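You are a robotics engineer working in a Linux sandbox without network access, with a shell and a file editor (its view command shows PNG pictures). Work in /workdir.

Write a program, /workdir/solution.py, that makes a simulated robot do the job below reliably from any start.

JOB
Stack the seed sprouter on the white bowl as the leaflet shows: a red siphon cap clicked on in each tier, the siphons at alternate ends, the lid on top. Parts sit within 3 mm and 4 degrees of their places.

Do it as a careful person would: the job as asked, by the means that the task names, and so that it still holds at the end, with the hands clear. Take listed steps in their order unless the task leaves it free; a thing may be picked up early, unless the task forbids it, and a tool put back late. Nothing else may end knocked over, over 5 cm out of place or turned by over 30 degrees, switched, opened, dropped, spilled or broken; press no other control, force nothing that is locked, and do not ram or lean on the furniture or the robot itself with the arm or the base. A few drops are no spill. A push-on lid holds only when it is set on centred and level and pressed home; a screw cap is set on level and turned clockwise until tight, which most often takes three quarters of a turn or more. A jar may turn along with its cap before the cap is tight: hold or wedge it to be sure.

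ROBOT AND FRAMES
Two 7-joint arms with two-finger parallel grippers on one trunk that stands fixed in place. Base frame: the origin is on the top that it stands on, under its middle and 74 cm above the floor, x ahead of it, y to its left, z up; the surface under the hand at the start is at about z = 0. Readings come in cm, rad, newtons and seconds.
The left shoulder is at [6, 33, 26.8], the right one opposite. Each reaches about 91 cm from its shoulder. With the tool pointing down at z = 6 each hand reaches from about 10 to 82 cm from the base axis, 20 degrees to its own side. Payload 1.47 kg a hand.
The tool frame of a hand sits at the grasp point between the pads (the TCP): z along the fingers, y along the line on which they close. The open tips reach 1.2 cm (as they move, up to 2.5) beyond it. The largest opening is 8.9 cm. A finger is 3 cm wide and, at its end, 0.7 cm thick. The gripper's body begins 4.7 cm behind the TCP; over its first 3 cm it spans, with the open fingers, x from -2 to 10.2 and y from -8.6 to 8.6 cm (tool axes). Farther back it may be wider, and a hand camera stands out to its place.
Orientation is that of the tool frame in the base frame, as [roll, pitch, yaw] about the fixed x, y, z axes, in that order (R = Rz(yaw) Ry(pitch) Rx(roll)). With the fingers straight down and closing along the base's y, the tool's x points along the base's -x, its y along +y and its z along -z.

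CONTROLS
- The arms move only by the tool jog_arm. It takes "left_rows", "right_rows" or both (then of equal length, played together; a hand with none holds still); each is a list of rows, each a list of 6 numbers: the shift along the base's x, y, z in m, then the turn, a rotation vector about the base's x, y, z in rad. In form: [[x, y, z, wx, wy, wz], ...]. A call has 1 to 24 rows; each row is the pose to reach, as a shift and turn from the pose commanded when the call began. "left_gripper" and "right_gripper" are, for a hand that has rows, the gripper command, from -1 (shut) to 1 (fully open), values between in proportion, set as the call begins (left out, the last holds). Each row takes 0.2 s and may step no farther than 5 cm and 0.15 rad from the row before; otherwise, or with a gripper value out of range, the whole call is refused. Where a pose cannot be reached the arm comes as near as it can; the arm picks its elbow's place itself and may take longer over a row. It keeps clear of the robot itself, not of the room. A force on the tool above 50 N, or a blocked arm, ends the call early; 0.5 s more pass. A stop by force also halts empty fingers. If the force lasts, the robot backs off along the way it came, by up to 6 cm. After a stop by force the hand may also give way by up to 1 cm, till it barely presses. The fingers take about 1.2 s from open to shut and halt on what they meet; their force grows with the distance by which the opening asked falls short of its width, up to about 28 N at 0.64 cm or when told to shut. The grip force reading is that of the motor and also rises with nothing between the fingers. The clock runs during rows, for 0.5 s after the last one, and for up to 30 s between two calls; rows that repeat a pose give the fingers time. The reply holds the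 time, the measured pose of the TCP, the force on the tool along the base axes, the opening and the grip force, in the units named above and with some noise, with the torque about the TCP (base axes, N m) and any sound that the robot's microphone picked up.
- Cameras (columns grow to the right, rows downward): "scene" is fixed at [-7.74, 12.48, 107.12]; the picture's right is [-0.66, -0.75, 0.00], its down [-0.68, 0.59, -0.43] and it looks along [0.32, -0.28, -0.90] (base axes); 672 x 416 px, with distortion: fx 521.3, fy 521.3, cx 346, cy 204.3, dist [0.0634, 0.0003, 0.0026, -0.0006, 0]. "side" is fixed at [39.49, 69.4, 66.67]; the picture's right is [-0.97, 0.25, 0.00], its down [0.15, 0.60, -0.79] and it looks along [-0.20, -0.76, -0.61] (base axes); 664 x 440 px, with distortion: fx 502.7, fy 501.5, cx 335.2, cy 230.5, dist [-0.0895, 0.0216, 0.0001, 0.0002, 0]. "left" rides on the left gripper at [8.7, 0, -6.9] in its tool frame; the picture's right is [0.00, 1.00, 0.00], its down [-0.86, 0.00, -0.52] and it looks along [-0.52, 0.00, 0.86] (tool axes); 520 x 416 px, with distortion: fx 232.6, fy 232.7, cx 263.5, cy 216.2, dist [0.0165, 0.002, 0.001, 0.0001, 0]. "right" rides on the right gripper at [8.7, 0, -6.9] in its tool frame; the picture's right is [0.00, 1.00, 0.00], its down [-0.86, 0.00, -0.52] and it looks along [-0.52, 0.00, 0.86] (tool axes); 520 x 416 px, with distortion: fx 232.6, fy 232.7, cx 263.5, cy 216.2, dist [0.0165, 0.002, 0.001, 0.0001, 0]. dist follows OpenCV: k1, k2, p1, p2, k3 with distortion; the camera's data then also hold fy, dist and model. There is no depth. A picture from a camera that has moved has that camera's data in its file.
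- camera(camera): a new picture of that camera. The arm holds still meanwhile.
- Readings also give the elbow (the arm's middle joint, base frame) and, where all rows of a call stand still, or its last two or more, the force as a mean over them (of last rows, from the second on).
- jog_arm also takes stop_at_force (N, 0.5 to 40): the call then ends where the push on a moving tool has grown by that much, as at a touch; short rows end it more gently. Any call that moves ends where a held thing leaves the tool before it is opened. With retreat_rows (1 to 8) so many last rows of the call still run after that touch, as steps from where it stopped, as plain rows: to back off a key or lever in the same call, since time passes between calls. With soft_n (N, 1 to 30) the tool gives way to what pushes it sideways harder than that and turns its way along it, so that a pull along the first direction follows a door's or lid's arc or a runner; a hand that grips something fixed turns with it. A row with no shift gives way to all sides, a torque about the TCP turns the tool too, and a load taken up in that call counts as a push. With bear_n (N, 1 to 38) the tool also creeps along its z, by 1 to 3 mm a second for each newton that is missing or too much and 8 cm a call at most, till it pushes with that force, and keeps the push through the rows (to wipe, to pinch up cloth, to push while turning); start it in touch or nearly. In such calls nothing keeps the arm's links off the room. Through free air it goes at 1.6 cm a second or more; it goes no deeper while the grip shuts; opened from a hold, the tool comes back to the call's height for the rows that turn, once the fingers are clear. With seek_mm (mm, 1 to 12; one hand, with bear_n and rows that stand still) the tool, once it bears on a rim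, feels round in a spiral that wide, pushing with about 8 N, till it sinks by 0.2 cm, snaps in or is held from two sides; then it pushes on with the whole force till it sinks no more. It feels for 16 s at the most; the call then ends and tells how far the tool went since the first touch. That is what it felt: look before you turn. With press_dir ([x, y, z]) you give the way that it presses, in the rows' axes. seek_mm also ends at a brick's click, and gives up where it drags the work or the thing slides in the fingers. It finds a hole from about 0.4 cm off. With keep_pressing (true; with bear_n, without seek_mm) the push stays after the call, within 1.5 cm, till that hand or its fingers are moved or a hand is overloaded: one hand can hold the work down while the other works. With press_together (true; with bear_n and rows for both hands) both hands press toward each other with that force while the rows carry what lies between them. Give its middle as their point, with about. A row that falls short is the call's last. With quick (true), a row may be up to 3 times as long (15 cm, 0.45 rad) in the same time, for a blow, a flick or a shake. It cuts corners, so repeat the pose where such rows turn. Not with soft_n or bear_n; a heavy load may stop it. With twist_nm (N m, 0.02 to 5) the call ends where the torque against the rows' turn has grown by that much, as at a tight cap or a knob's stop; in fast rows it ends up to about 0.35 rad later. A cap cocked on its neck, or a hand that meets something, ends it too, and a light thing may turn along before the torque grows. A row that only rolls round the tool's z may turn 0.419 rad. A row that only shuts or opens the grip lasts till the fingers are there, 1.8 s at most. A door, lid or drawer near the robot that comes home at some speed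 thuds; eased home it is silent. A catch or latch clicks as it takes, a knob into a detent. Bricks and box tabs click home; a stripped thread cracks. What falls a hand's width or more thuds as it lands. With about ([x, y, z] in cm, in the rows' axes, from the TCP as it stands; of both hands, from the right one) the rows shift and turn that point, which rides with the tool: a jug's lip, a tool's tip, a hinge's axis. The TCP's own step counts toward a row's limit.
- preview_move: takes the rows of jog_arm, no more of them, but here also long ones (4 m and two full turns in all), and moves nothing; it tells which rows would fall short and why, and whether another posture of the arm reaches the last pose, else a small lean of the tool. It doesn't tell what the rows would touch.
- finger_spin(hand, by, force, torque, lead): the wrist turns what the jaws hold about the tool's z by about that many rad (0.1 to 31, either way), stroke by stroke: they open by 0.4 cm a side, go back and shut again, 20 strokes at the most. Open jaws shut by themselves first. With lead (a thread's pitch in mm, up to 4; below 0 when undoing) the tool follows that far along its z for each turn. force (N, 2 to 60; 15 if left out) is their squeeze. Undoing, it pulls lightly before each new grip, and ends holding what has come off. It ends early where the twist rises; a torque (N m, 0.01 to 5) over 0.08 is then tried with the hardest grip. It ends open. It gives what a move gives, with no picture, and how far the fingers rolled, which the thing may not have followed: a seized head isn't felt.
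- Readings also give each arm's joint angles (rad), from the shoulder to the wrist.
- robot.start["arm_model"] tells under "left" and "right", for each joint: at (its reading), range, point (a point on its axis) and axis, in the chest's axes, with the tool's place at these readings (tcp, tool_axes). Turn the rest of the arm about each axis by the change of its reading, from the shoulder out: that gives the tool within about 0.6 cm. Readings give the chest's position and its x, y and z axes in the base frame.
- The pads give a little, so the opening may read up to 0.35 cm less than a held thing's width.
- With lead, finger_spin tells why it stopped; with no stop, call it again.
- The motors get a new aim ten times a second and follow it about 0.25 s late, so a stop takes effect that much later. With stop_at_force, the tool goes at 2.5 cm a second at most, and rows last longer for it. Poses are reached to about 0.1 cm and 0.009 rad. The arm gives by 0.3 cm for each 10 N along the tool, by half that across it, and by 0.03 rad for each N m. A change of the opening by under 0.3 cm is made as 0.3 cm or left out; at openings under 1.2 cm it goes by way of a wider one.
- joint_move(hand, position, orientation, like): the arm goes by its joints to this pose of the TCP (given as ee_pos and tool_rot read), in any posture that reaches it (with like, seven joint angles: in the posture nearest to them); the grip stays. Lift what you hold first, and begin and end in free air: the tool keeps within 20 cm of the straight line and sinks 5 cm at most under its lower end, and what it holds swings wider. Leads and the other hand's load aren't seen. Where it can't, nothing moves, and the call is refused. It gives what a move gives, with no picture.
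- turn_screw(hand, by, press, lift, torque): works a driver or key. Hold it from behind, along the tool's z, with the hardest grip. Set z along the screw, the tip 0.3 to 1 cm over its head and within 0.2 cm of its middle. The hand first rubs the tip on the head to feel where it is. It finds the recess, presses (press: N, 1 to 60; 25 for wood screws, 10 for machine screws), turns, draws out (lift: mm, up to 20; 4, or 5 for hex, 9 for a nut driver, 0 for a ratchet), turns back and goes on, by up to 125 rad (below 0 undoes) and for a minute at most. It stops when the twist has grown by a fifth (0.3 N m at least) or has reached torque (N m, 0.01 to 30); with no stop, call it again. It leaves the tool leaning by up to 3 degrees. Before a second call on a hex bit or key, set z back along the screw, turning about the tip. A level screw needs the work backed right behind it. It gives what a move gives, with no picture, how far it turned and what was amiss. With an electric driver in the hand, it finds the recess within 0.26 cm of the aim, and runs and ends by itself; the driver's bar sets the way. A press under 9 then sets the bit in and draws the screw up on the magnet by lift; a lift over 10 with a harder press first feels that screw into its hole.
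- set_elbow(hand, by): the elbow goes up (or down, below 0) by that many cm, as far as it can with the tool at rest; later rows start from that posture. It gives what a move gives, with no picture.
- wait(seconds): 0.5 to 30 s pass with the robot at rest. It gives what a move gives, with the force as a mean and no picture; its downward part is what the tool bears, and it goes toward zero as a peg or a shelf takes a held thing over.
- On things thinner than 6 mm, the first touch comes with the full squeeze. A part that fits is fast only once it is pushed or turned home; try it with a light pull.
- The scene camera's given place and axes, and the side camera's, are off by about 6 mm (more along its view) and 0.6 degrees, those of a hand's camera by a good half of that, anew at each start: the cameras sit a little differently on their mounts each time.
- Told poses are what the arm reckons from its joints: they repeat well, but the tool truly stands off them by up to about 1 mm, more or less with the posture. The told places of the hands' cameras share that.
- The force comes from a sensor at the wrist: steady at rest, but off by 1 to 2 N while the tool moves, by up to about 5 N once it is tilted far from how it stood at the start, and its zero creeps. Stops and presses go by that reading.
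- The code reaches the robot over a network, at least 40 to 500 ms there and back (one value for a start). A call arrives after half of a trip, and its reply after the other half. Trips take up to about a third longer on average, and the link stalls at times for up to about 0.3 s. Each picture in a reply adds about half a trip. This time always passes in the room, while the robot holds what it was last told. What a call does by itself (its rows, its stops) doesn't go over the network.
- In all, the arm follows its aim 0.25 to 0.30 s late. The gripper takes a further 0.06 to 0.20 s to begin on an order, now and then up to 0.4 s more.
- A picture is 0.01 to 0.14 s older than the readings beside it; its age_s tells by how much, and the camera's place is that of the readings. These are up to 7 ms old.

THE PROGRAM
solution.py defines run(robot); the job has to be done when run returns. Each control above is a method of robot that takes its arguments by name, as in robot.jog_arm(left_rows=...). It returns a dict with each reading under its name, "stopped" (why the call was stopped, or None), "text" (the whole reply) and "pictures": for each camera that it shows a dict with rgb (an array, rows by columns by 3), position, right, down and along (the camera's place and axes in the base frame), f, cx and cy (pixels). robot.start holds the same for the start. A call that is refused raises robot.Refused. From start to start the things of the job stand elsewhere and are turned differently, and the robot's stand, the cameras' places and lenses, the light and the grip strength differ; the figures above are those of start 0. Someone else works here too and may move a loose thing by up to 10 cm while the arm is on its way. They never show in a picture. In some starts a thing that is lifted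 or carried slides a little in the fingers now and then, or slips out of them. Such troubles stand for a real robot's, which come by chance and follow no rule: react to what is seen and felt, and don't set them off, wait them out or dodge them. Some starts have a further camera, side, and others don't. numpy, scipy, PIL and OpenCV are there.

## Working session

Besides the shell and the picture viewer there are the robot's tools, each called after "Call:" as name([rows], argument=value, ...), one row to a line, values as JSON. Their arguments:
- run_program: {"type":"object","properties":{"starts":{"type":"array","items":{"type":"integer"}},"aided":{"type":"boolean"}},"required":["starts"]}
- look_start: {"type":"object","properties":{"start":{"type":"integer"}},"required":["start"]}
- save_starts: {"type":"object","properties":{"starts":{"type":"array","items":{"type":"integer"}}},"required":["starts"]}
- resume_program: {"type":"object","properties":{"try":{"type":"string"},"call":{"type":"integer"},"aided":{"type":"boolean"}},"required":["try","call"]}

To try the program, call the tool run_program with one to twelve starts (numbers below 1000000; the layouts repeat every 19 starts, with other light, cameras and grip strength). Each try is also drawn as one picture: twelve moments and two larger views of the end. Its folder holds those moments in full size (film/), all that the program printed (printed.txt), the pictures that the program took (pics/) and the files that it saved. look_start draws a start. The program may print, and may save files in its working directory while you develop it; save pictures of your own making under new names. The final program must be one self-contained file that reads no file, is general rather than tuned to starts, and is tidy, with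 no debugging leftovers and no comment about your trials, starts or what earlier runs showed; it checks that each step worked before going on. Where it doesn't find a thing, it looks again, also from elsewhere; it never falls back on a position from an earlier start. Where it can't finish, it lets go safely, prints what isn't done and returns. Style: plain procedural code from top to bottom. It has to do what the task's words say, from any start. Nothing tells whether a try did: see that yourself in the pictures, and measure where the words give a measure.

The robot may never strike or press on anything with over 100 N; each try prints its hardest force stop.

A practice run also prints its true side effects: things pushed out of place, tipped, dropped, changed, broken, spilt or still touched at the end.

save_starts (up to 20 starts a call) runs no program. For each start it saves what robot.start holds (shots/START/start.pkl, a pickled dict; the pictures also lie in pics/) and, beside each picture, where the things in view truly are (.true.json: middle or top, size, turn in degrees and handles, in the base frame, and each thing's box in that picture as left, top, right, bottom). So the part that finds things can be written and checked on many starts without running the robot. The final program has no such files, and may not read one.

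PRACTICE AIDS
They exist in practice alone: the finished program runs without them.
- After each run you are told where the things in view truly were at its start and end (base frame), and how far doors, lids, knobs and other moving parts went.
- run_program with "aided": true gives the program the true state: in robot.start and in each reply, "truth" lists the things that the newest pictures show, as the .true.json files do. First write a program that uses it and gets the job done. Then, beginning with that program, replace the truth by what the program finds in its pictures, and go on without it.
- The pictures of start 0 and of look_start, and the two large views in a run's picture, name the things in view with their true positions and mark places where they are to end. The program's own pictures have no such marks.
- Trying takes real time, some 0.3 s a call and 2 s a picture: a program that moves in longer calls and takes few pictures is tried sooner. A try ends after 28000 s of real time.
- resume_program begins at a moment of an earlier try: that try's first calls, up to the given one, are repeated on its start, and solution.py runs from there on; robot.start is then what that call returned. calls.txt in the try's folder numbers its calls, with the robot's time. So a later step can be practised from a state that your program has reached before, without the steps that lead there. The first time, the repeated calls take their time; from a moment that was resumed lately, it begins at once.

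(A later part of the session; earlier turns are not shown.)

```bash
cd /workdir && ls runs/050_start5071/pics/*.png | xargs -n1 basename | tr '\n' ' '; python - <<'E'
from PIL import Image, ImageDraw
import glob,os
fs=sorted(glob.glob('runs/050_start5071/pics/*.png'))
fs=[f for f in fs if 330<=int(os.path.basename(f)[:3])<=500]
print(len(fs))
W=5
ims=[Image.open(f).convert('RGB').resize((312,250)) for f in fs]
H=(len(ims)+W-1)//W
o=Image.new('RGB',(312*W,250*H))
for i,(im,f) in enumerate(zip(ims,fs)):
    ImageDraw.Draw(im).text((3,3),os.path.basename(f),fill=(255,255,0))
    o.paste(im,(312*(i%W),250*(i//W)))
o.save('v/p.png')
E
```

```text
000_left.png 000_right.png 000_scene.png 000_side.png 013_right.png 016_left.png 021_right.png 025_right.png 028_right.png 032_right.png 035_right.png 039_right.png 047_left.png 051_left.png 055_left.png 058_left.png 062_left.png 066_left.png 073_right.png 078_right.png 093_right.png 099_right.png 109_right.png 113_right.png 116_right.png 121_right.png 144_right.png 148_right.png 151_right.png 156_right.png 180_right.png 183_right.png 187_right.png 201_right.png 207_right.png 222_right.png 241_right.png 247_left.png 251_left.png 261_left.png 267_left.png 281_left.png 284_left.png 287_left.png 292_left.png 306_left.png 309_left.png 312_left.png 315_left.png 319_right.png 322_left.png 327_left.png 331_left.png 336_left.png 340_left.png 359_left.png 362_left.png 371_right.png 395_right.png 398_right.png 403_right.png 412_right.png 418_right.png 432_right.png 452_right.png 457_left.png 461_left.png 474_left.png 480_left.png 494_left.png 497_left.png 500_left.png 504_left.png 513_left.png 519_left.png 533_left.png 553_left.png 561_right.png 567_right.png 576_right.png 581_right.png 593_right.png 20
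```

View /workdir/v/p.png

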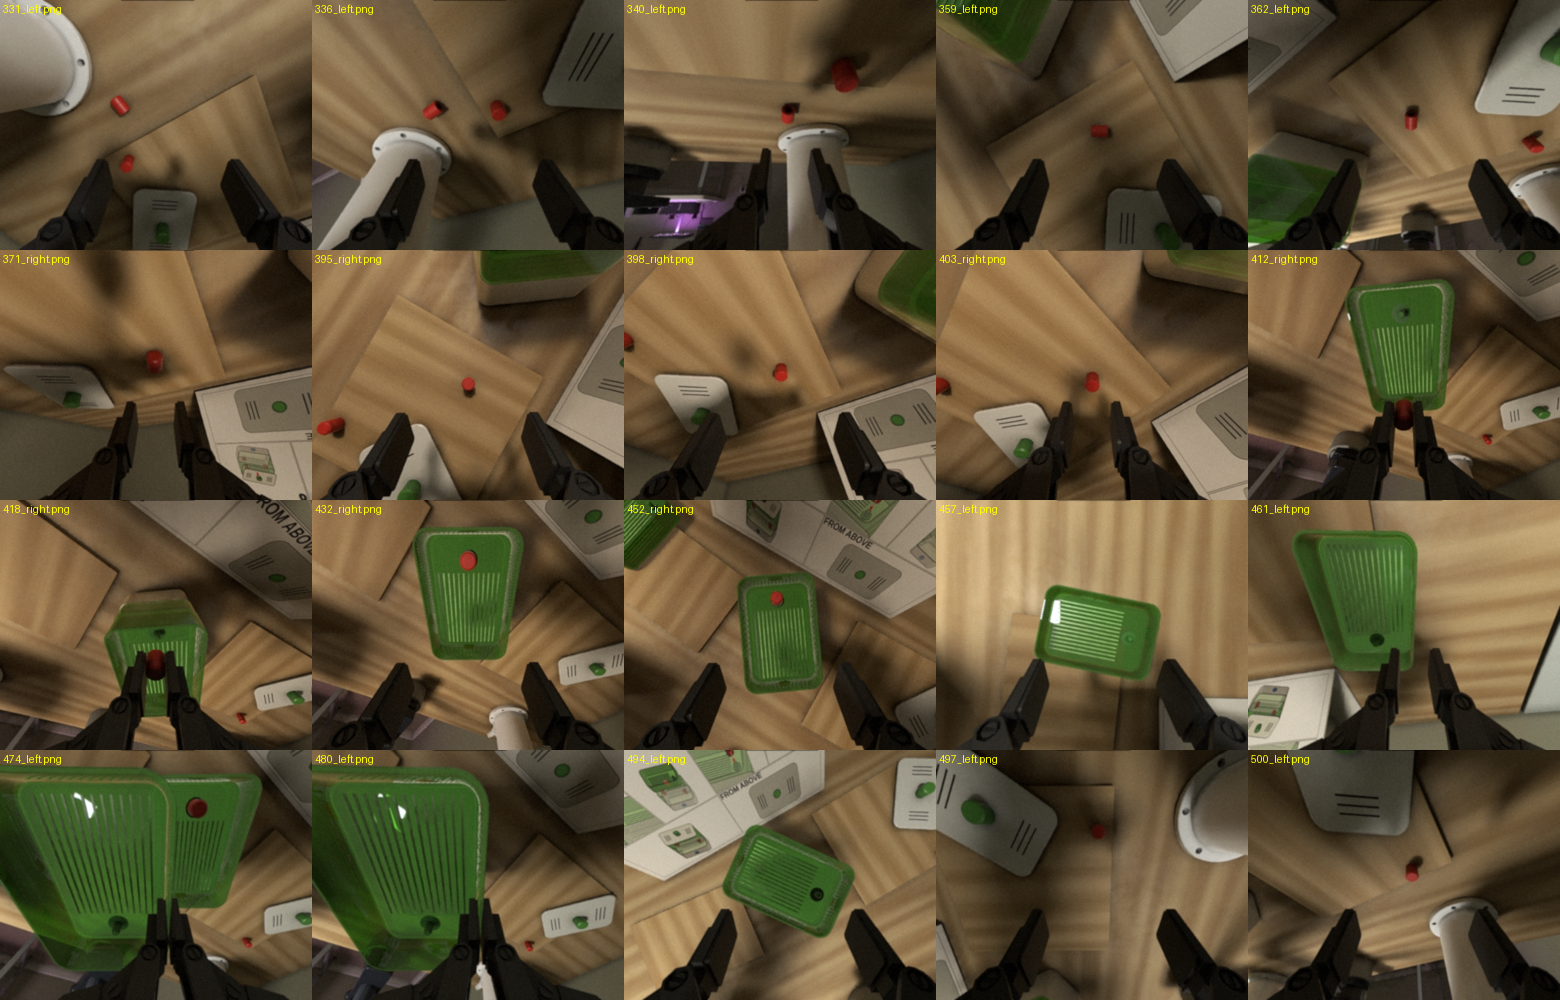

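```bash
cd /workdir && sed -n 1,590p solution.py
```

```text
"""Stack the seed sprouter on its bowl in the leaflet's order: tier, cap, tier, cap, tier, cap, lid.

Lengths are in cm, forces in N.  A thing is a dict with its kind, its place p and its axes R.
The origin of a bowl or tier is the middle of its rim, with x toward the (first) siphon; that of
the lid is the middle of its upper face; that of a cap is its middle, with z toward its shut end.
"""
import cv2
import numpy as np
from scipy.ndimage import gaussian_filter1d, map_coordinates
from scipy.optimize import least_squares
from scipy.spatial.distance import cdist
from scipy.spatial.transform import Rotation

# ---------------------------------------------------------------- the parts

HALF_LENGTH, HALF_WIDTH, CORNER = 7.5, 5.0, 1.6
WALL = 0.28
BOWL_HEIGHT = 4.8
TIER_RISE = 3.4             # from rim to rim in the stack
FOOT = 0.6                  # how far a tier or the lid reaches into the rim below it
LID_PLATE = 0.3
KNOB_RADIUS, KNOB_HEIGHT = 1.1, 2.0
CAP_RADIUS, CAP_HALF = 0.85, 1.1
SPIGOT = np.array([4.85, 0.0, -3.2])     # the cap's seat in a tier
BOARD = 0.9
LEAFLET_HALF, LEAFLET_SLOPE, LEAFLET_HEIGHT = 21.0, 13.5, 26.5
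LEAFLET_DEPTH = 19.3        # with its stand, which reaches nearly to the back wall
SHELF_DEPTH, SHELF_HEIGHT = 22.5, 72.0      # on that wall, with room to spare; its brackets slope down to the wall
COLOUR = {"bowl": "white", "tier": "green", "lid": "white", "cap": "red"}
# How far a standing thing's place (cm) and turn (rad) may be off a rough sighting.
STANDING = {"bowl": (3, 3, 0.05, 1e-3, 1e-3, 0.2), "tier": (3, 3, 0.5, 0.01, 0.01, 0.2),
            "lid": (3, 3, 0.7, 0.1, 0.1, 0.2)}
# The same for a held thing, along and about the tool's axes.
SLIDE = {"tier": (0.4, 0.05, 0.3, 0.01, 0.06, 0.005), "lid": (0.3, 0.1, 0.2, 0.005, 0.05, 0.05),
         "cap": (0.15, 0.04, 0.15, 0.001, 0.001, 0.001)}
OPEN_GAP = {"bowl": 2.5, "tier": 2.5, "lid": 4.2, "cap": 3.2}
HELD_GAP = {"tier": (0.12, 0.6), "lid": (1.5, 2.7), "cap": (1.3, 2.95)}
# Where to aim, off the measured seat, as long as a part does not go in.
NUDGES = ((0, 0), (0, 0), (0.14, 0.12), (-0.14, -0.12), (0.14, -0.12), (-0.14, 0.12))
DEPTH = {"bowl": BOWL_HEIGHT, "tier": TIER_RISE + FOOT, "lid": LID_PLATE + FOOT}

# ---------------------------------------------------------------- the robot

HANDS = ("right", "left")
MIRROR = {"left": -1.0, "right": 1.0}
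SHOULDER = {"left": np.array([6.0, 33.0, 26.8]), "right": np.array([6.0, -33.0, 26.8])}
LINKS = np.array([[0, 0, 0], [0, 0, 0], [0, 0, 29.3], [5.25, 0, 0], [-7.75, 0, 34.25], [0, 0, 0], [-7.6, 0, 9.7]])
JOINT_MIN = np.array([-3.05, -1.4, -1.6, 0.45, -2.1, 0.0, -3.05])
JOINT_MAX = np.array([3.05, 2.05, 1.6, 3.159, 2.1, 3.10, 3.05])
JOINT_SPARE = np.array([0.25, 0.35, 0.25, 0.14, 0.2, 0.15, 0.25])
SELF_ROOM = 3.6             # the robot keeps this far from its own links
FOOT_ROOM = 8.4             # and a hand this far from the axis of either arm's foot
LOW_SLACK = 0.6             # low over the table its finger tips may come nearer by this much
# Balls that fill the right arm (the left one mirrors it): link, place in the link's frame, radius.
ARM_BALLS = np.array([
    (0, 0, 0, -28.8, 5.0), (0, 0, 0, -22, 4.8), (0, 0, 0, -17, 4.6), (0, 0, 0, -12, 4.6), (0, 0, 0, -6, 4.8),
    (0, 0, 0, 0, 5), (1, 0, 7.5, 0, 5), (1, 0, 7.5, 6, 4.6), (1, 0, 7.5, 12, 5), (1, 0, 0, 12, 5),
    (1, 0, 0, 18, 4.6), (2, 2, 0, -6, 5), (2, 2.5, 0.5, -1, 7.5), (3, 0, -7.5, 0, 4.8), (3, -7.75, -7.5, 7.75, 4.8),
    (3, -7.75, 0, 8, 4.8), (3, -7.75, 0, 14, 4.2), (4, 0, 0, -15, 4.2), (4, 0, -3, -10, 3.6), (4, 0, -7, -5, 3.4),
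    (4, 0, -7, 0, 4), (5, 0, 0, 0, 4.2), (5, 0, 3, 0, 4), (5, -7.6, 0, -3, 4.6), (5, -7.6, 0, 4, 4.2)])
# The post between the arms, as balls in the base frame.
POST_BALLS = np.array([(0, 0, 0, 6), (5, 0, 9, 4.5), (0, 0, 9, 4.5), (-7, 0, 9, 4.5)]
                      + [(-0.255 * (z - 10), 0, z, 3) for z in range(14, 75, 4)])
CAMERA_PLACE = np.array([8.66, 0.0, -6.88])         # in the tool frame
CAMERA_SLANT = 31.1
CAMERA_ALONG = np.array([-np.sin(np.radians(CAMERA_SLANT)), 0.0, np.cos(np.radians(CAMERA_SLANT))])
CAMERA_DOWN = np.cross(CAMERA_ALONG, [0.0, 1.0, 0.0])
MOUNT_DOUBT = np.array([0.25, 0.25, 0.5, 0.005, 0.005, 0.005])
ARM_DOUBT = 0.04            # how far the tool may stand off its told place
LOOKOUT = np.array([0.0, -0.95, 0.0, 2.42, 0.2, 1.42, 0.0])
PARKED = np.array([0.0, -0.7, 0.0, 1.7, 0.0, 2.0, 0.0])
BLUR = 0.25                 # pixels
WIDE = 8.9
PAD_HALF = 1.5
LEANS = (-40, -30, -15, 0, 15, 30, 45, 50, 60)      # of the tool, in degrees, at which it can work on the table
DETOUR = 15.0               # the cost of a grip with which a thing has to be set down and taken again
SAFE_HEIGHT = 5.6           # over all that lies loose on the table
STACK_ROOM = 2.2            # kept round the stack on the way, since a held part may slide lower
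LOW_HEIGHT = 3.3            # over the loose caps; a cap is carried no higher than it has to be
UP = np.array([0.0, 0.0, 1.0])

# What the program knows: the newest readings, the cameras' corrections and the things on the table.
state = {}


def turn(axis, degrees):
    return Rotation.from_euler(axis, degrees, degrees=True).as_matrix()


def unit(v):
    return v / np.maximum(np.linalg.norm(v, axis=-1, keepdims=True), 1e-9)


def heading_of(v):
    return np.degrees(np.arctan2(v[1], v[0]))


def yaw_of(R):
    return heading_of(R[:, 0])


def tilt_of(R):
    return np.degrees(np.arccos(np.clip(R[2, 2], -1, 1)))


def angle_between(A, B):
    return np.degrees(Rotation.from_matrix(A @ B.T).magnitude())


def wrap(degrees):
    return (degrees + 180) % 360 - 180


def thing(kind, p, R):
    return {"kind": kind, "p": np.array(p, float), "R": np.array(R, float)}


def tool_axes(yaw, lean=0.0):
    """Fingers down, camera toward yaw; a lean above 0 raises the camera's side."""
    return turn("z", yaw) @ turn("y", -lean) @ np.diag([1.0, -1.0, -1.0])


def tip_reach(gap):
    """How far the finger tips stand beyond the TCP at this opening."""
    return np.sqrt(5.5 ** 2 - (gap / 2 - 0.9) ** 2) - 3.0


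def other(hand):
    return "left" if hand == "right" else "right"


# ---------------------------------------------------------------- kinematics

def forward(hand, q):
    """For many sets of joint angles: TCP, tool axes, and each link's origin and axes."""
    q = np.atleast_2d(q)
    R = np.tile(np.eye(3), (len(q), 1, 1))
    p = np.tile(SHOULDER[hand], (len(q), 1))
    origins, frames = [], []
    for i in range(7):
        p = p + R @ LINKS[i]
        angle = q[:, i:i + 1] * (1.0 if i % 2 else MIRROR[hand])
        c, s = np.cos(angle), np.sin(angle)
        x, y, z = R[:, :, 0], R[:, :, 1], R[:, :, 2]
        R = np.stack([c * x - s * z, y, s * x + c * z] if i % 2 else [c * x + s * y, c * y - s * x, z], -1)
        origins.append(p)
        frames.append(R)
    return p + 15.0 * R[:, :, 2], R * [-1, -1, 1], np.stack(origins, 1), np.stack(frames, 1)


def inverse(hand, p, R, q, rounds):
    """Joint angles near q that reach the poses p, R, and which of them do."""
    q = np.array(q, float)
    miss = np.ones(len(q))
    for _ in range(rounds):
        unmet = np.flatnonzero(miss > 5e-4)
        if not len(unmet):
            break
        tcp, tool, origins, frames = forward(hand, q[unmet])
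        axes = np.where((np.arange(7) % 2 == 1)[:, None], frames[..., 1], MIRROR[hand] * frames[..., 2])
        error = np.hstack([(p[unmet] - tcp) / 25, Rotation.from_matrix(R[unmet] @ tool.transpose(0, 2, 1)).as_rotvec()])
        J = np.concatenate([np.cross(axes, tcp[:, None] - origins) / 25, axes], 2)
        step = (J @ np.linalg.solve(J.transpose(0, 2, 1) @ J + 1e-3 * np.eye(6), error[..., None]))[..., 0]
        q[unmet] += step * np.minimum(1, 0.5 / (np.abs(step).max(1, keepdims=True) + 1e-9))
        miss[unmet] = np.abs(error).max(1)
    return q, miss < 2e-3


def first_guesses(hand, p, R):
    """Postures to begin the search from: the elbow up or to a side."""
    w = p - 24.7 * R[:, :, 2] - SHOULDER[hand]
    heading = np.arctan2(w[:, 1], w[:, 0])
    pitch = np.arctan2(R[:, 0, 2] * np.cos(heading) + R[:, 1, 2] * np.sin(heading), R[:, 2, 2]) % (2 * np.pi)
    guesses = []
    for swivel, roll in ((0, 0), (0.6, 0), (-0.6, 0), (0.7, 1.2), (-0.7, -1.2)):
        out = np.maximum(np.hypot(w[:, 0], w[:, 1]) - 7 * np.cos(roll), 5)
        d = np.clip(np.hypot(out, w[:, 2]), 16, 63)
        q2 = 1.394 - np.arctan2(w[:, 2], out) - np.arccos((29.77 ** 2 + d * d - 35.12 ** 2) / (2 * 29.77 * d))
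        q4 = 3.542 - np.arccos((29.77 ** 2 + 35.12 ** 2 - d * d) / (2 * 29.77 * 35.12))
        zero = np.zeros(len(p))
        q = np.stack([MIRROR[hand] * heading - swivel, q2, zero + swivel, q4, zero + roll, pitch - q2 - q4, zero], 1)
        rest = forward(hand, q)[1].transpose(0, 2, 1) @ R
        q[:, 6] = MIRROR[hand] * np.arctan2(rest[:, 1, 0] - rest[:, 0, 1], rest[:, 0, 0] + rest[:, 1, 1])
        guesses.append(q)
    return np.stack(guesses, 1)


# ---------------------------------------------------------------- keeping clear

def hand_balls(gap):
    """Balls that fill a hand, in the tool frame: place, radius, and the room that each is to keep."""
    tip = tip_reach(gap)
    balls = [(0, 0, -16.5, 4.4, 0.8), (9.3, 0, -8.3, 2.0, 0.5), (6, 0, -10.7, 1.2, 0.5)]
    for s in (-1, 1):
        balls += [(0, 2 * s, -8, 3.3, 0.6), (0, 1.3 * s, -12, 3.7, 0.6), (1.5, 3.6 * s, -6, 1.6, 0.5),
                  (-1.2, 3.6 * s, -6, 1.6, 0.5), (-4.5, 0.8 * s, -9.4, 1.9, 0.4),
                  (0, s * (4 + 0.37 * gap), -4.9, 1.4, 0.4), (0, s * (gap / 2 + 1.3), tip - 4.4, 1.3, 0.3)]
        balls += [(x, s * (gap / 2 + 0.35), tip - 0.35, 0.36, 0.1) for x in (-1.15, -0.4, 0.4, 1.15)]
        balls += [(x, s * (gap / 2 + 0.65), tip - z, 0.66, 0.1) for x in (-0.9, 0, 0.9) for z in (1.7, 2.9)]
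    return np.array(balls)


def outline(inset=0.0, per_side=0):
    """Points round the rounded rectangle of bowl, tiers and lid."""
    points = []
    for k, (sx, sy) in enumerate(((1, 1), (-1, 1), (-1, -1), (1, -1))):
        angles = (k + np.linspace(0, 1, 7)) * np.pi / 2
        arc = (CORNER - inset) * np.stack([np.cos(angles), np.sin(angles)], 1)
        points.append(arc + [sx * (HALF_LENGTH - CORNER), sy * (HALF_WIDTH - CORNER)])
    for k in range(4):
        points[k] = np.vstack([points[k], np.linspace(points[k][-1], points[(k + 1) % 4][0], per_side + 2)[1:-1]])
    return np.vstack(points)


def load_balls(load):
    """Balls round a held thing, whose pose is given in the tool frame."""
    if load["kind"] == "cap":
        return np.array([[*load["p"], 1.0, 0.0]])
    ring = outline(0.5, 4)[::2]
    heights = {-0.5, 0.5 - DEPTH[load["kind"]]}
    points = np.vstack([np.c_[ring, np.full(len(ring), z)] for z in heights]) @ load["R"].T + load["p"]
    return np.c_[points, np.full(len(points), 0.5), np.full(len(points), 0.3)]


def robot_balls(hand, q, gap, load=None):
    """Centres of the balls of an arm, its hand and its load; their radii, room and link numbers."""
    tcp, tool, origins, frames = forward(hand, q)
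    links = ARM_BALLS[:, 0].astype(int)
    local = ARM_BALLS[:, 1:4] * [1, MIRROR[hand], 1]
    arm = origins[:, links] + np.einsum("nkij,kj->nki", frames[:, links], local)
    end = hand_balls(gap) if load is None else np.vstack([hand_balls(gap), load_balls(load)])
    centres = np.concatenate([arm, tcp[:, None] + end[:, :3] @ tool.transpose(0, 2, 1)], 1)
    return (centres, np.r_[ARM_BALLS[:, 4], end[:, 3]], np.r_[np.full(len(links), 1.0), end[:, 4]],
            np.r_[links, np.full(len(end), 7)])


def prism_distance(across, z, bottom, top):
    along = np.maximum(z - top, bottom - z)
    return np.hypot(np.maximum(across, 0), np.maximum(along, 0)) + np.minimum(np.maximum(across, along), 0)


def across_outline(points):
    """Signed distance from the rounded rectangle, as seen from above."""
    a, b = np.abs(points[..., 0]) - HALF_LENGTH + CORNER, np.abs(points[..., 1]) - HALF_WIDTH + CORNER
    return np.hypot(np.maximum(a, 0), np.maximum(b, 0)) + np.minimum(np.maximum(a, b), 0) - CORNER


def distance_to(item, points):
    """Signed distance of points from a thing."""
    v = (points - item["p"]) @ item["R"]
    x, y, z = v[..., 0], v[..., 1], v[..., 2]
    if item["kind"] == "cap":
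        return prism_distance(np.hypot(x, y) - CAP_RADIUS, z, -CAP_HALF, CAP_HALF)
    if item["kind"] == "leaflet":
        ramp = (z * LEAFLET_SLOPE - x * LEAFLET_HEIGHT) / np.hypot(LEAFLET_SLOPE, LEAFLET_HEIGHT)
        margin = np.clip(0.2 + z / 7, 0.2, 1.5)
        return np.maximum(np.maximum(ramp, z - LEAFLET_HEIGHT), np.abs(y) - LEAFLET_HALF) - margin
    across = across_outline(v)
    if item["kind"] == "lid":
        knob = prism_distance(np.hypot(x, y) - KNOB_RADIUS, z, 0, KNOB_HEIGHT)
        return np.minimum(prism_distance(across, z, -DEPTH["lid"], 0), knob)
    if item["kind"] == "stack":
        return prism_distance(across, z, -item["p"][2], 0) - STACK_ROOM
    bottom = -DEPTH[item["kind"]]
    walls = prism_distance(np.abs(across + WALL / 2) - WALL / 2, z, bottom, 0)
    return np.minimum(walls, prism_distance(across, z, bottom, bottom + 0.6))


def stack_parts():
    """The bowl and what has been stacked on it."""
    bowl = state["bowl"]
    if bowl is None:
        return []
    return [bowl] + [tier_seat(level) for level in range(state["level"])]


def solid_stack():
    """The stack and the room round it as one block, which a travelling hand stays out of."""
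    return [{**top, "kind": "stack"} for top in stack_parts()[-1:]]


def tier_seat(level):
    """Where the tier of this level belongs: the siphons lie at alternate ends."""
    bowl = state["bowl"]
    return thing("tier", bowl["p"] + UP * TIER_RISE * (level + 1), bowl["R"] @ turn("z", 180 * level))


def obstacles(spare=()):
    items = stack_parts() + state["tiers"] + state["caps"] + [state["lid"], state["leaflet"]]
    return [item for item in items if item is not None and not any(item is s for s in spare)]


def ball_gaps(centres, radii, balls):
    gaps = cdist(centres.reshape(-1, 3), balls[:, :3]) - balls[:, 3]
    return gaps.min(1).reshape(centres.shape[:2]) - radii


def clearances(hand, q, gap, load, items, floor, partner=PARKED):
    """For each posture, the room to spare toward each thing in turn; below 0 it comes too near."""
    centres, radii, room, links = robot_balls(hand, q, gap, load)
    moving = links >= 1
    C, r = centres[:, moving], radii[moving] + room[moving]
    ground = np.maximum(np.where(room[moving] > 0.35, BOARD, -1.0), floor)
    front = state["front"] - C[..., 0]
    shelf = np.maximum(front - SHELF_DEPTH, 0.9 * (SHELF_HEIGHT - C[..., 2]) + 0.4 * (front - SHELF_DEPTH))
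    spaces = [space - r for space in (C[..., 2] - ground, C[..., 1] - state["side"], front, shelf)]
    spaces += [distance_to(item, C) - r for item in items]
    rest, rest_radii = robot_balls(other(hand), partner, WIDE)[:2]
    slim = radii - LOW_SLACK * (centres[..., 2] < 3.0) * (links == 7)
    spaces += [ball_gaps(C, slim[:, moving] + SELF_ROOM, balls) for balls in (POST_BALLS, np.c_[rest[0], rest_radii])]
    for top in SHOULDER.values():
        v = centres[:, links == 7] - top
        spaces.append(np.maximum(np.hypot(v[..., 0], v[..., 1]) - FOOT_ROOM, v[..., 2]) - slim[:, links == 7])
    for near, far, margin in ((links <= 1, links >= 4, SELF_ROOM), ((links == 2) | (links == 3), links >= 5, 0.5),
                              (links == 4, links == 7, 0.5)):
        gaps = np.linalg.norm(centres[:, near, None] - centres[:, None, far], axis=3)
        spaces.append((gaps - radii[near, None] - slim[:, None, far]).min(2) - margin)
    return np.stack([space.min(1) for space in spaces], 1)


def best_postures(hand, routes, gap, load, spare, floor):
    """Routes are lists of tool poses that lie a short straight move apart.

    Gives the cost of each route (inf: not to be done) and the posture at its last pose.
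    """
    places = np.array([[p for p, _ in route] for route in routes])
    axes = np.array([[R for _, R in route] for route in routes])
    q = first_guesses(hand, places[:, 0], axes[:, 0])
    owner = np.repeat(np.arange(len(routes)), q.shape[1])
    q = q.reshape(-1, 7)
    cost = np.zeros(len(q))
    for k in range(places.shape[1]):
        q, good = inverse(hand, places[owner, k], axes[owner, k], q, 12 if k else 25)
        if k == 0:
            q = np.where(np.arange(7) % 2 == 0, (q + np.pi) % (2 * np.pi) - np.pi, q)
        good &= ((q > JOINT_MIN + JOINT_SPARE) & (q < JOINT_MAX - JOINT_SPARE)).all(1)
        good &= np.linalg.norm((forward(hand, q)[2][:, 5] - SHOULDER[hand])[:, :2], axis=1) > 9
        q, owner, cost = q[good], owner[good], cost[good]
        if not len(q):
            break
        room = clearances(hand, q, gap, load, obstacles(spare), floor).min(1)
        awkward = (np.maximum(np.abs(q) - [1.6, 9, 0, 2.9, 0, 9, 2.3], 0) @ [4, 0, 0.6, 3, 0.4, 0, 1]
                   + np.maximum([0, 0, 0, 0.9, 0, 0.35, 0] - np.abs(q), 0) @ [0, 0, 0, 4, 0, 3, 0])
        cost += (awkward + 1.5 * np.maximum(1 - room, 0)) / places.shape[1]
        q, owner, cost = q[room > 0], owner[room > 0], cost[room > 0]
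    cost += (0.15 if state["load"][hand] is None else 0.5) * np.abs(q - joints(hand)).max(1, initial=0)
    for posture in state["unreached"][hand]:
        cost += 3.0 * (np.abs(q - posture).max(1, initial=0) < 0.25)
    costs, postures = np.full(len(routes), np.inf), np.zeros((len(routes), 7))
    for i in np.argsort(-cost):
        costs[owner[i]], postures[owner[i]] = cost[i], q[i]
    return costs, postures


def choose(hand, options, gap, load=None, spare=(), floor=-0.5):
    """The cheapest of these options (each has a cost and a route) that the hand can do, with its posture, or None."""
    options = sorted(options, key=lambda option: option["cost"])
    best = None
    for k in range(0, len(options), 24):
        batch = options[k:k + 24]
        if best and batch[0]["cost"] + 0.4 > best["cost"]:
            break
        costs, postures = best_postures(hand, [option["route"] for option in batch], gap, load, spare, floor)
        for option, cost, posture in zip(batch, costs + [option["cost"] for option in batch], postures):
            if cost < (best["cost"] if best else np.inf):
                best = {**option, "cost": cost, "hand": hand, "posture": posture}
    return best


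def cheapest(plans):
    return min((plan for plan in plans if plan), key=lambda plan: plan["cost"], default=None)


def lowest(p, R, gap, load=None):
    """The height of the lowest point of a hand and its load."""
    balls = hand_balls(gap) if load is None else np.vstack([hand_balls(gap), load_balls(load)])
    return (p[2] + balls[:, :3] @ R[2] - balls[:, 3] - balls[:, 4]).min()


def travel_height(load):
    return LOW_HEIGHT if load is not None and load["kind"] == "cap" else SAFE_HEIGHT


def hover_over(p, R, gap, load, height=SAFE_HEIGHT, way=UP):
    """The pose over this one from which the hand may travel."""
    return p + way * max(3.0, height + 0.8 - lowest(p, R, gap, load)), R


def line_between(a, b):
    return np.linspace(a, b, int(np.abs(b - a)[:6].max() / 0.06 + np.abs(b - a)[6] / 0.15) + 3)


def simple_paths(hand, start, goal):
    """Paths to try first: straight, round a corner (some joints move first, or last), or with the hand higher."""
    paths = [[goal]]
    for first in ([1], [1, 3, 5], [0, 2, 4, 6], [0, 2, 3, 4, 5, 6]):
        via = np.where(np.isin(np.arange(7), first), goal, start)
        if forward(hand, via)[1][0, 2, 2] < -0.75:
            paths.append([via, goal])
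    tcp, tool = forward(hand, np.array([start, goal]))[:2]
    for higher in (4, 8, 14):
        (a, b), good = inverse(hand, tcp + UP * higher, tool, np.array([start, goal]), 20)
        if good.all() and (np.array([a, b]) > JOINT_MIN).all() and (np.array([a, b]) < JOINT_MAX).all():
            paths += [[a, goal], [b, goal], [a, b, goal]]
    return paths


def arched_paths(hand, start, goal):
    """Paths on which the tool goes in a flat arch, over or round what is in its way."""
    tcp = forward(hand, np.array([start, goal]))[0]
    bulges = np.array([(x, 0, z) for x in (0, -7, -14, 7) for z in (1.5, 4, 7, 11, 16)])
    paths = []
    for count in (1, 2, 3, 5):
        share = np.arange(1, count + 1)[:, None] / (count + 1)
        line = np.tile(start + share * (goal - start), (len(bulges), 1))
        places = tcp[0] + share * (tcp[1] - tcp[0]) + bulges[:, None] * np.minimum(1.5 * np.sin(np.pi * share), 1)
        vias, good = inverse(hand, places.reshape(-1, 3), forward(hand, line)[1], line, 20)
        good &= ((vias > JOINT_MIN + JOINT_SPARE) & (vias < JOINT_MAX - JOINT_SPARE)).all(1)
        paths += [[*path, goal] for path in vias.reshape(-1, count, 7)[good.reshape(-1, count).all(1)]]
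    return paths


def loftiness(hand, postures):
    """How high and how long a path carries a thing."""
    return sum((forward(hand, np.linspace(a, b, 7))[0][:, 2] ** 2).mean() * (1 + np.abs(b - a).max())
               for a, b in zip(postures, postures[1:]))


def find_path(hand, goal, gap, load):
    """Postures to pass through on the way to goal, or None.  A load is carried by a short, low way."""
    start = joints(hand)
    scene = (gap, load, obstacles() + solid_stack(), travel_height(load), joints(other(hand)))
    least = np.minimum(clearances(hand, np.array([start, goal]), *scene).min(0) - 0.05, 0)

    def free(a, b):
        line = line_between(a, b)
        line = np.linspace(a, b, 2 * len(line) - 1)
        ends = np.minimum(np.arange(len(line)), np.arange(len(line))[::-1])
        return (clearances(hand, line, *scene) > least + np.minimum(0.05 * ends, 0.4)[:, None]).all()

    paths = simple_paths(hand, start, goal)
    if load is not None:
        paths = sorted(paths + arched_paths(hand, start, goal), key=lambda path: loftiness(hand, [start] + path))
    for path in paths:
        if all(free(a, b) for a, b in zip([start] + path, path)):
            return path
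    # Else grow random branches from both ends till they meet.
    tool = forward(hand, np.array([start, goal]))[1]
    random = np.random.default_rng(1)
    trees = [[[start]], [[goal]]]
    for k in range(400):
        grow, meet = trees[k % 2], trees[1 - k % 2]
        base = grow[random.integers(len(grow))]
        via = base[-1] + random.uniform(0, 0.6) * (meet[0][0] - base[-1]) + random.normal(0, 0.35, 7)
        via = np.clip(via, JOINT_MIN + JOINT_SPARE, JOINT_MAX - JOINT_SPARE)
        _, axes, origins, _ = forward(hand, via)
        if origins[0, :, 2].max() < 78 and axes[0, 2, 2] < max(-0.75, *tool[:, 2, 2]) and free(base[-1], via):
            grow.append(base + [via])
            near = min(meet, key=lambda branch: np.abs(branch[-1] - via).sum() + len(branch))
            if free(via, near[-1]):
                path = grow[-1] + near[::-1]
                return (path[::-1] if k % 2 else path)[1:]
    return None


# ---------------------------------------------------------------- moving

def call(control, **arguments):
    """Use a control; keep its readings and what was heard."""
    reply = getattr(state["robot"], control)(**arguments)
    state["read"].update(reply)
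    state["heard"] += str(reply.get("heard", ""))
    return reply


def joints(hand):
    return np.array(state["read"][hand + "_joint angles"], float)


def opening(hand):
    return state["read"][hand + "_finger_gap"]


def force(hand):
    return np.array(state["read"][hand + "_contact_force"], float)


def pose(hand):
    read = state["read"]
    return np.array(read[hand + "_ee_pos"], float), Rotation.from_euler("xyz", read[hand + "_tool_rot"]).as_matrix()


def set_gap(hand, gap):
    command = float(np.clip(2 * gap / WIDE - 1, -1, 1))
    for _ in range(2):
        if gap == 0 or abs(opening(hand) - gap) > 0.3:
            call("jog_arm", **{hand + "_rows": [[0.0] * 6], hand + "_gripper": command})
        if gap == 0 and state["read"][hand + "_grasp_force"] > 10:
            break


def jog(hand, p, R=None, pace=2.5, **options):
    """A straight move to a pose, at pace cm a row; tells why it stopped, if it did."""
    p0, R0 = pose(hand)
    shift = (p - p0) / 100
    rotation = np.zeros(3) if R is None else Rotation.from_matrix(R @ R0.T).as_rotvec()
    count = int(np.clip(np.ceil(max(np.linalg.norm(p - p0) / pace, np.linalg.norm(rotation) / 0.1)), 1, 24))
    rows = [(np.r_[shift, rotation] * (k + 1) / count).tolist() for k in range(count)]
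    return call("jog_arm", **{hand + "_rows": rows}, **options)["stopped"]


def elbow(hand, q):
    return forward(hand, q)[2][0, 3]


def settle(hand, p, R):
    """Go to a near pose as exactly as the arm can; give up if it swings its elbow to get there."""
    expected = elbow(hand, inverse(hand, p[None], R[None], joints(hand)[None], 20)[0])
    for _ in range(3):
        now, axes = pose(hand)
        if np.linalg.norm(now - p) < 0.04 and angle_between(axes, R) < 0.3:
            break
        if jog(hand, p, R, pace=1.5) or np.linalg.norm(elbow(hand, joints(hand)) - expected) > 1.2:
            return False
    return np.linalg.norm(pose(hand)[0] - p) < 0.3


def lower(hand, p, R, touch=3.5, way=UP):
    """Go down to a pose, the last of it slowly, and stop at a touch; gives how far short the hand stays."""
    high = pose(hand)[0][2] - p[2] > 1.7
    if not (high and jog(hand, p + way * 1.2, R, pace=0.35, stop_at_force=touch + 1)):
        jog(hand, p, R, pace=0.12, stop_at_force=touch)
    return pose(hand)[0][2] - p[2]


def rise(hand, by, pace=1.5):
    return jog(hand, pose(hand)[0] + UP * by, pace=pace)


def come_clear(hand):
    """Go straight up till the hand and its load are clear of all things."""
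    for _ in range(8):
        gap, load = opening(hand), state["load"][hand]
        missing = travel_height(load) + 0.2 - lowest(*pose(hand), gap, load)
        centres, radii, _, links = robot_balls(hand, joints(hand), gap, load)
        rooms = [(distance_to(block, centres) - radii)[0, links == 7].min() for block in solid_stack()]
        if missing < 0 and all(room > 0.3 for room in rooms):
            break
        rise(hand, max(missing + 0.6, 2.0), pace=1.2)


def joint_line(hand, line):
    """Go along a line of postures.  In a long move the arm may swing its elbow, so those by the wall are kept short."""
    tcp, tool = forward(hand, line)[:2]
    centres, radii = robot_balls(hand, line, WIDE)[:2]
    straight = np.linalg.norm(tcp - np.linspace(tcp[0], tcp[-1], len(tcp)), axis=1).max() < 10
    straight &= min(tcp[0, 2], tcp[-1, 2]) - tcp[:, 2].min() < 3
    short = len(line) <= 8
    if short or (straight and (centres[..., 1] - radii).min() > state["side"] + 6):
        try:
            return not call("joint_move", hand=hand, position=tcp[-1].tolist(), like=line[-1].tolist(),
                            orientation=Rotation.from_matrix(tool[-1]).as_euler("xyz").tolist())["stopped"]
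        except state["robot"].Refused:
            if short:
                return not jog(hand, tcp[-1], tool[-1], pace=1.5) and np.linalg.norm(pose(hand)[0] - tcp[-1]) < 0.6
    half = len(line) // 2
    return joint_line(hand, line[:half + 1]) and joint_line(hand, line[half:])


def go_to(hand, goal):
    """Take the hand, and what it holds, to a posture through free air."""
    if np.abs(joints(hand) - goal).max() < 0.03:
        return True
    come_clear(hand)
    path = find_path(hand, goal, opening(hand), state["load"][hand])
    return path is not None and all(joint_line(hand, line_between(joints(hand), q)) for q in path)


def travel(plan):
    """Park the other arm and go to a plan's posture."""
    idle = other(plan["hand"])
    if np.abs(joints(idle) - PARKED).max() > 0.2 and not (go_to(idle, LOOKOUT) and go_to(idle, PARKED)):
        return False
    if go_to(plan["hand"], plan["posture"]):
        return True
    state["unreached"][plan["hand"]].append(plan["posture"])
    return False


# ---------------------------------------------------------------- pictures
```

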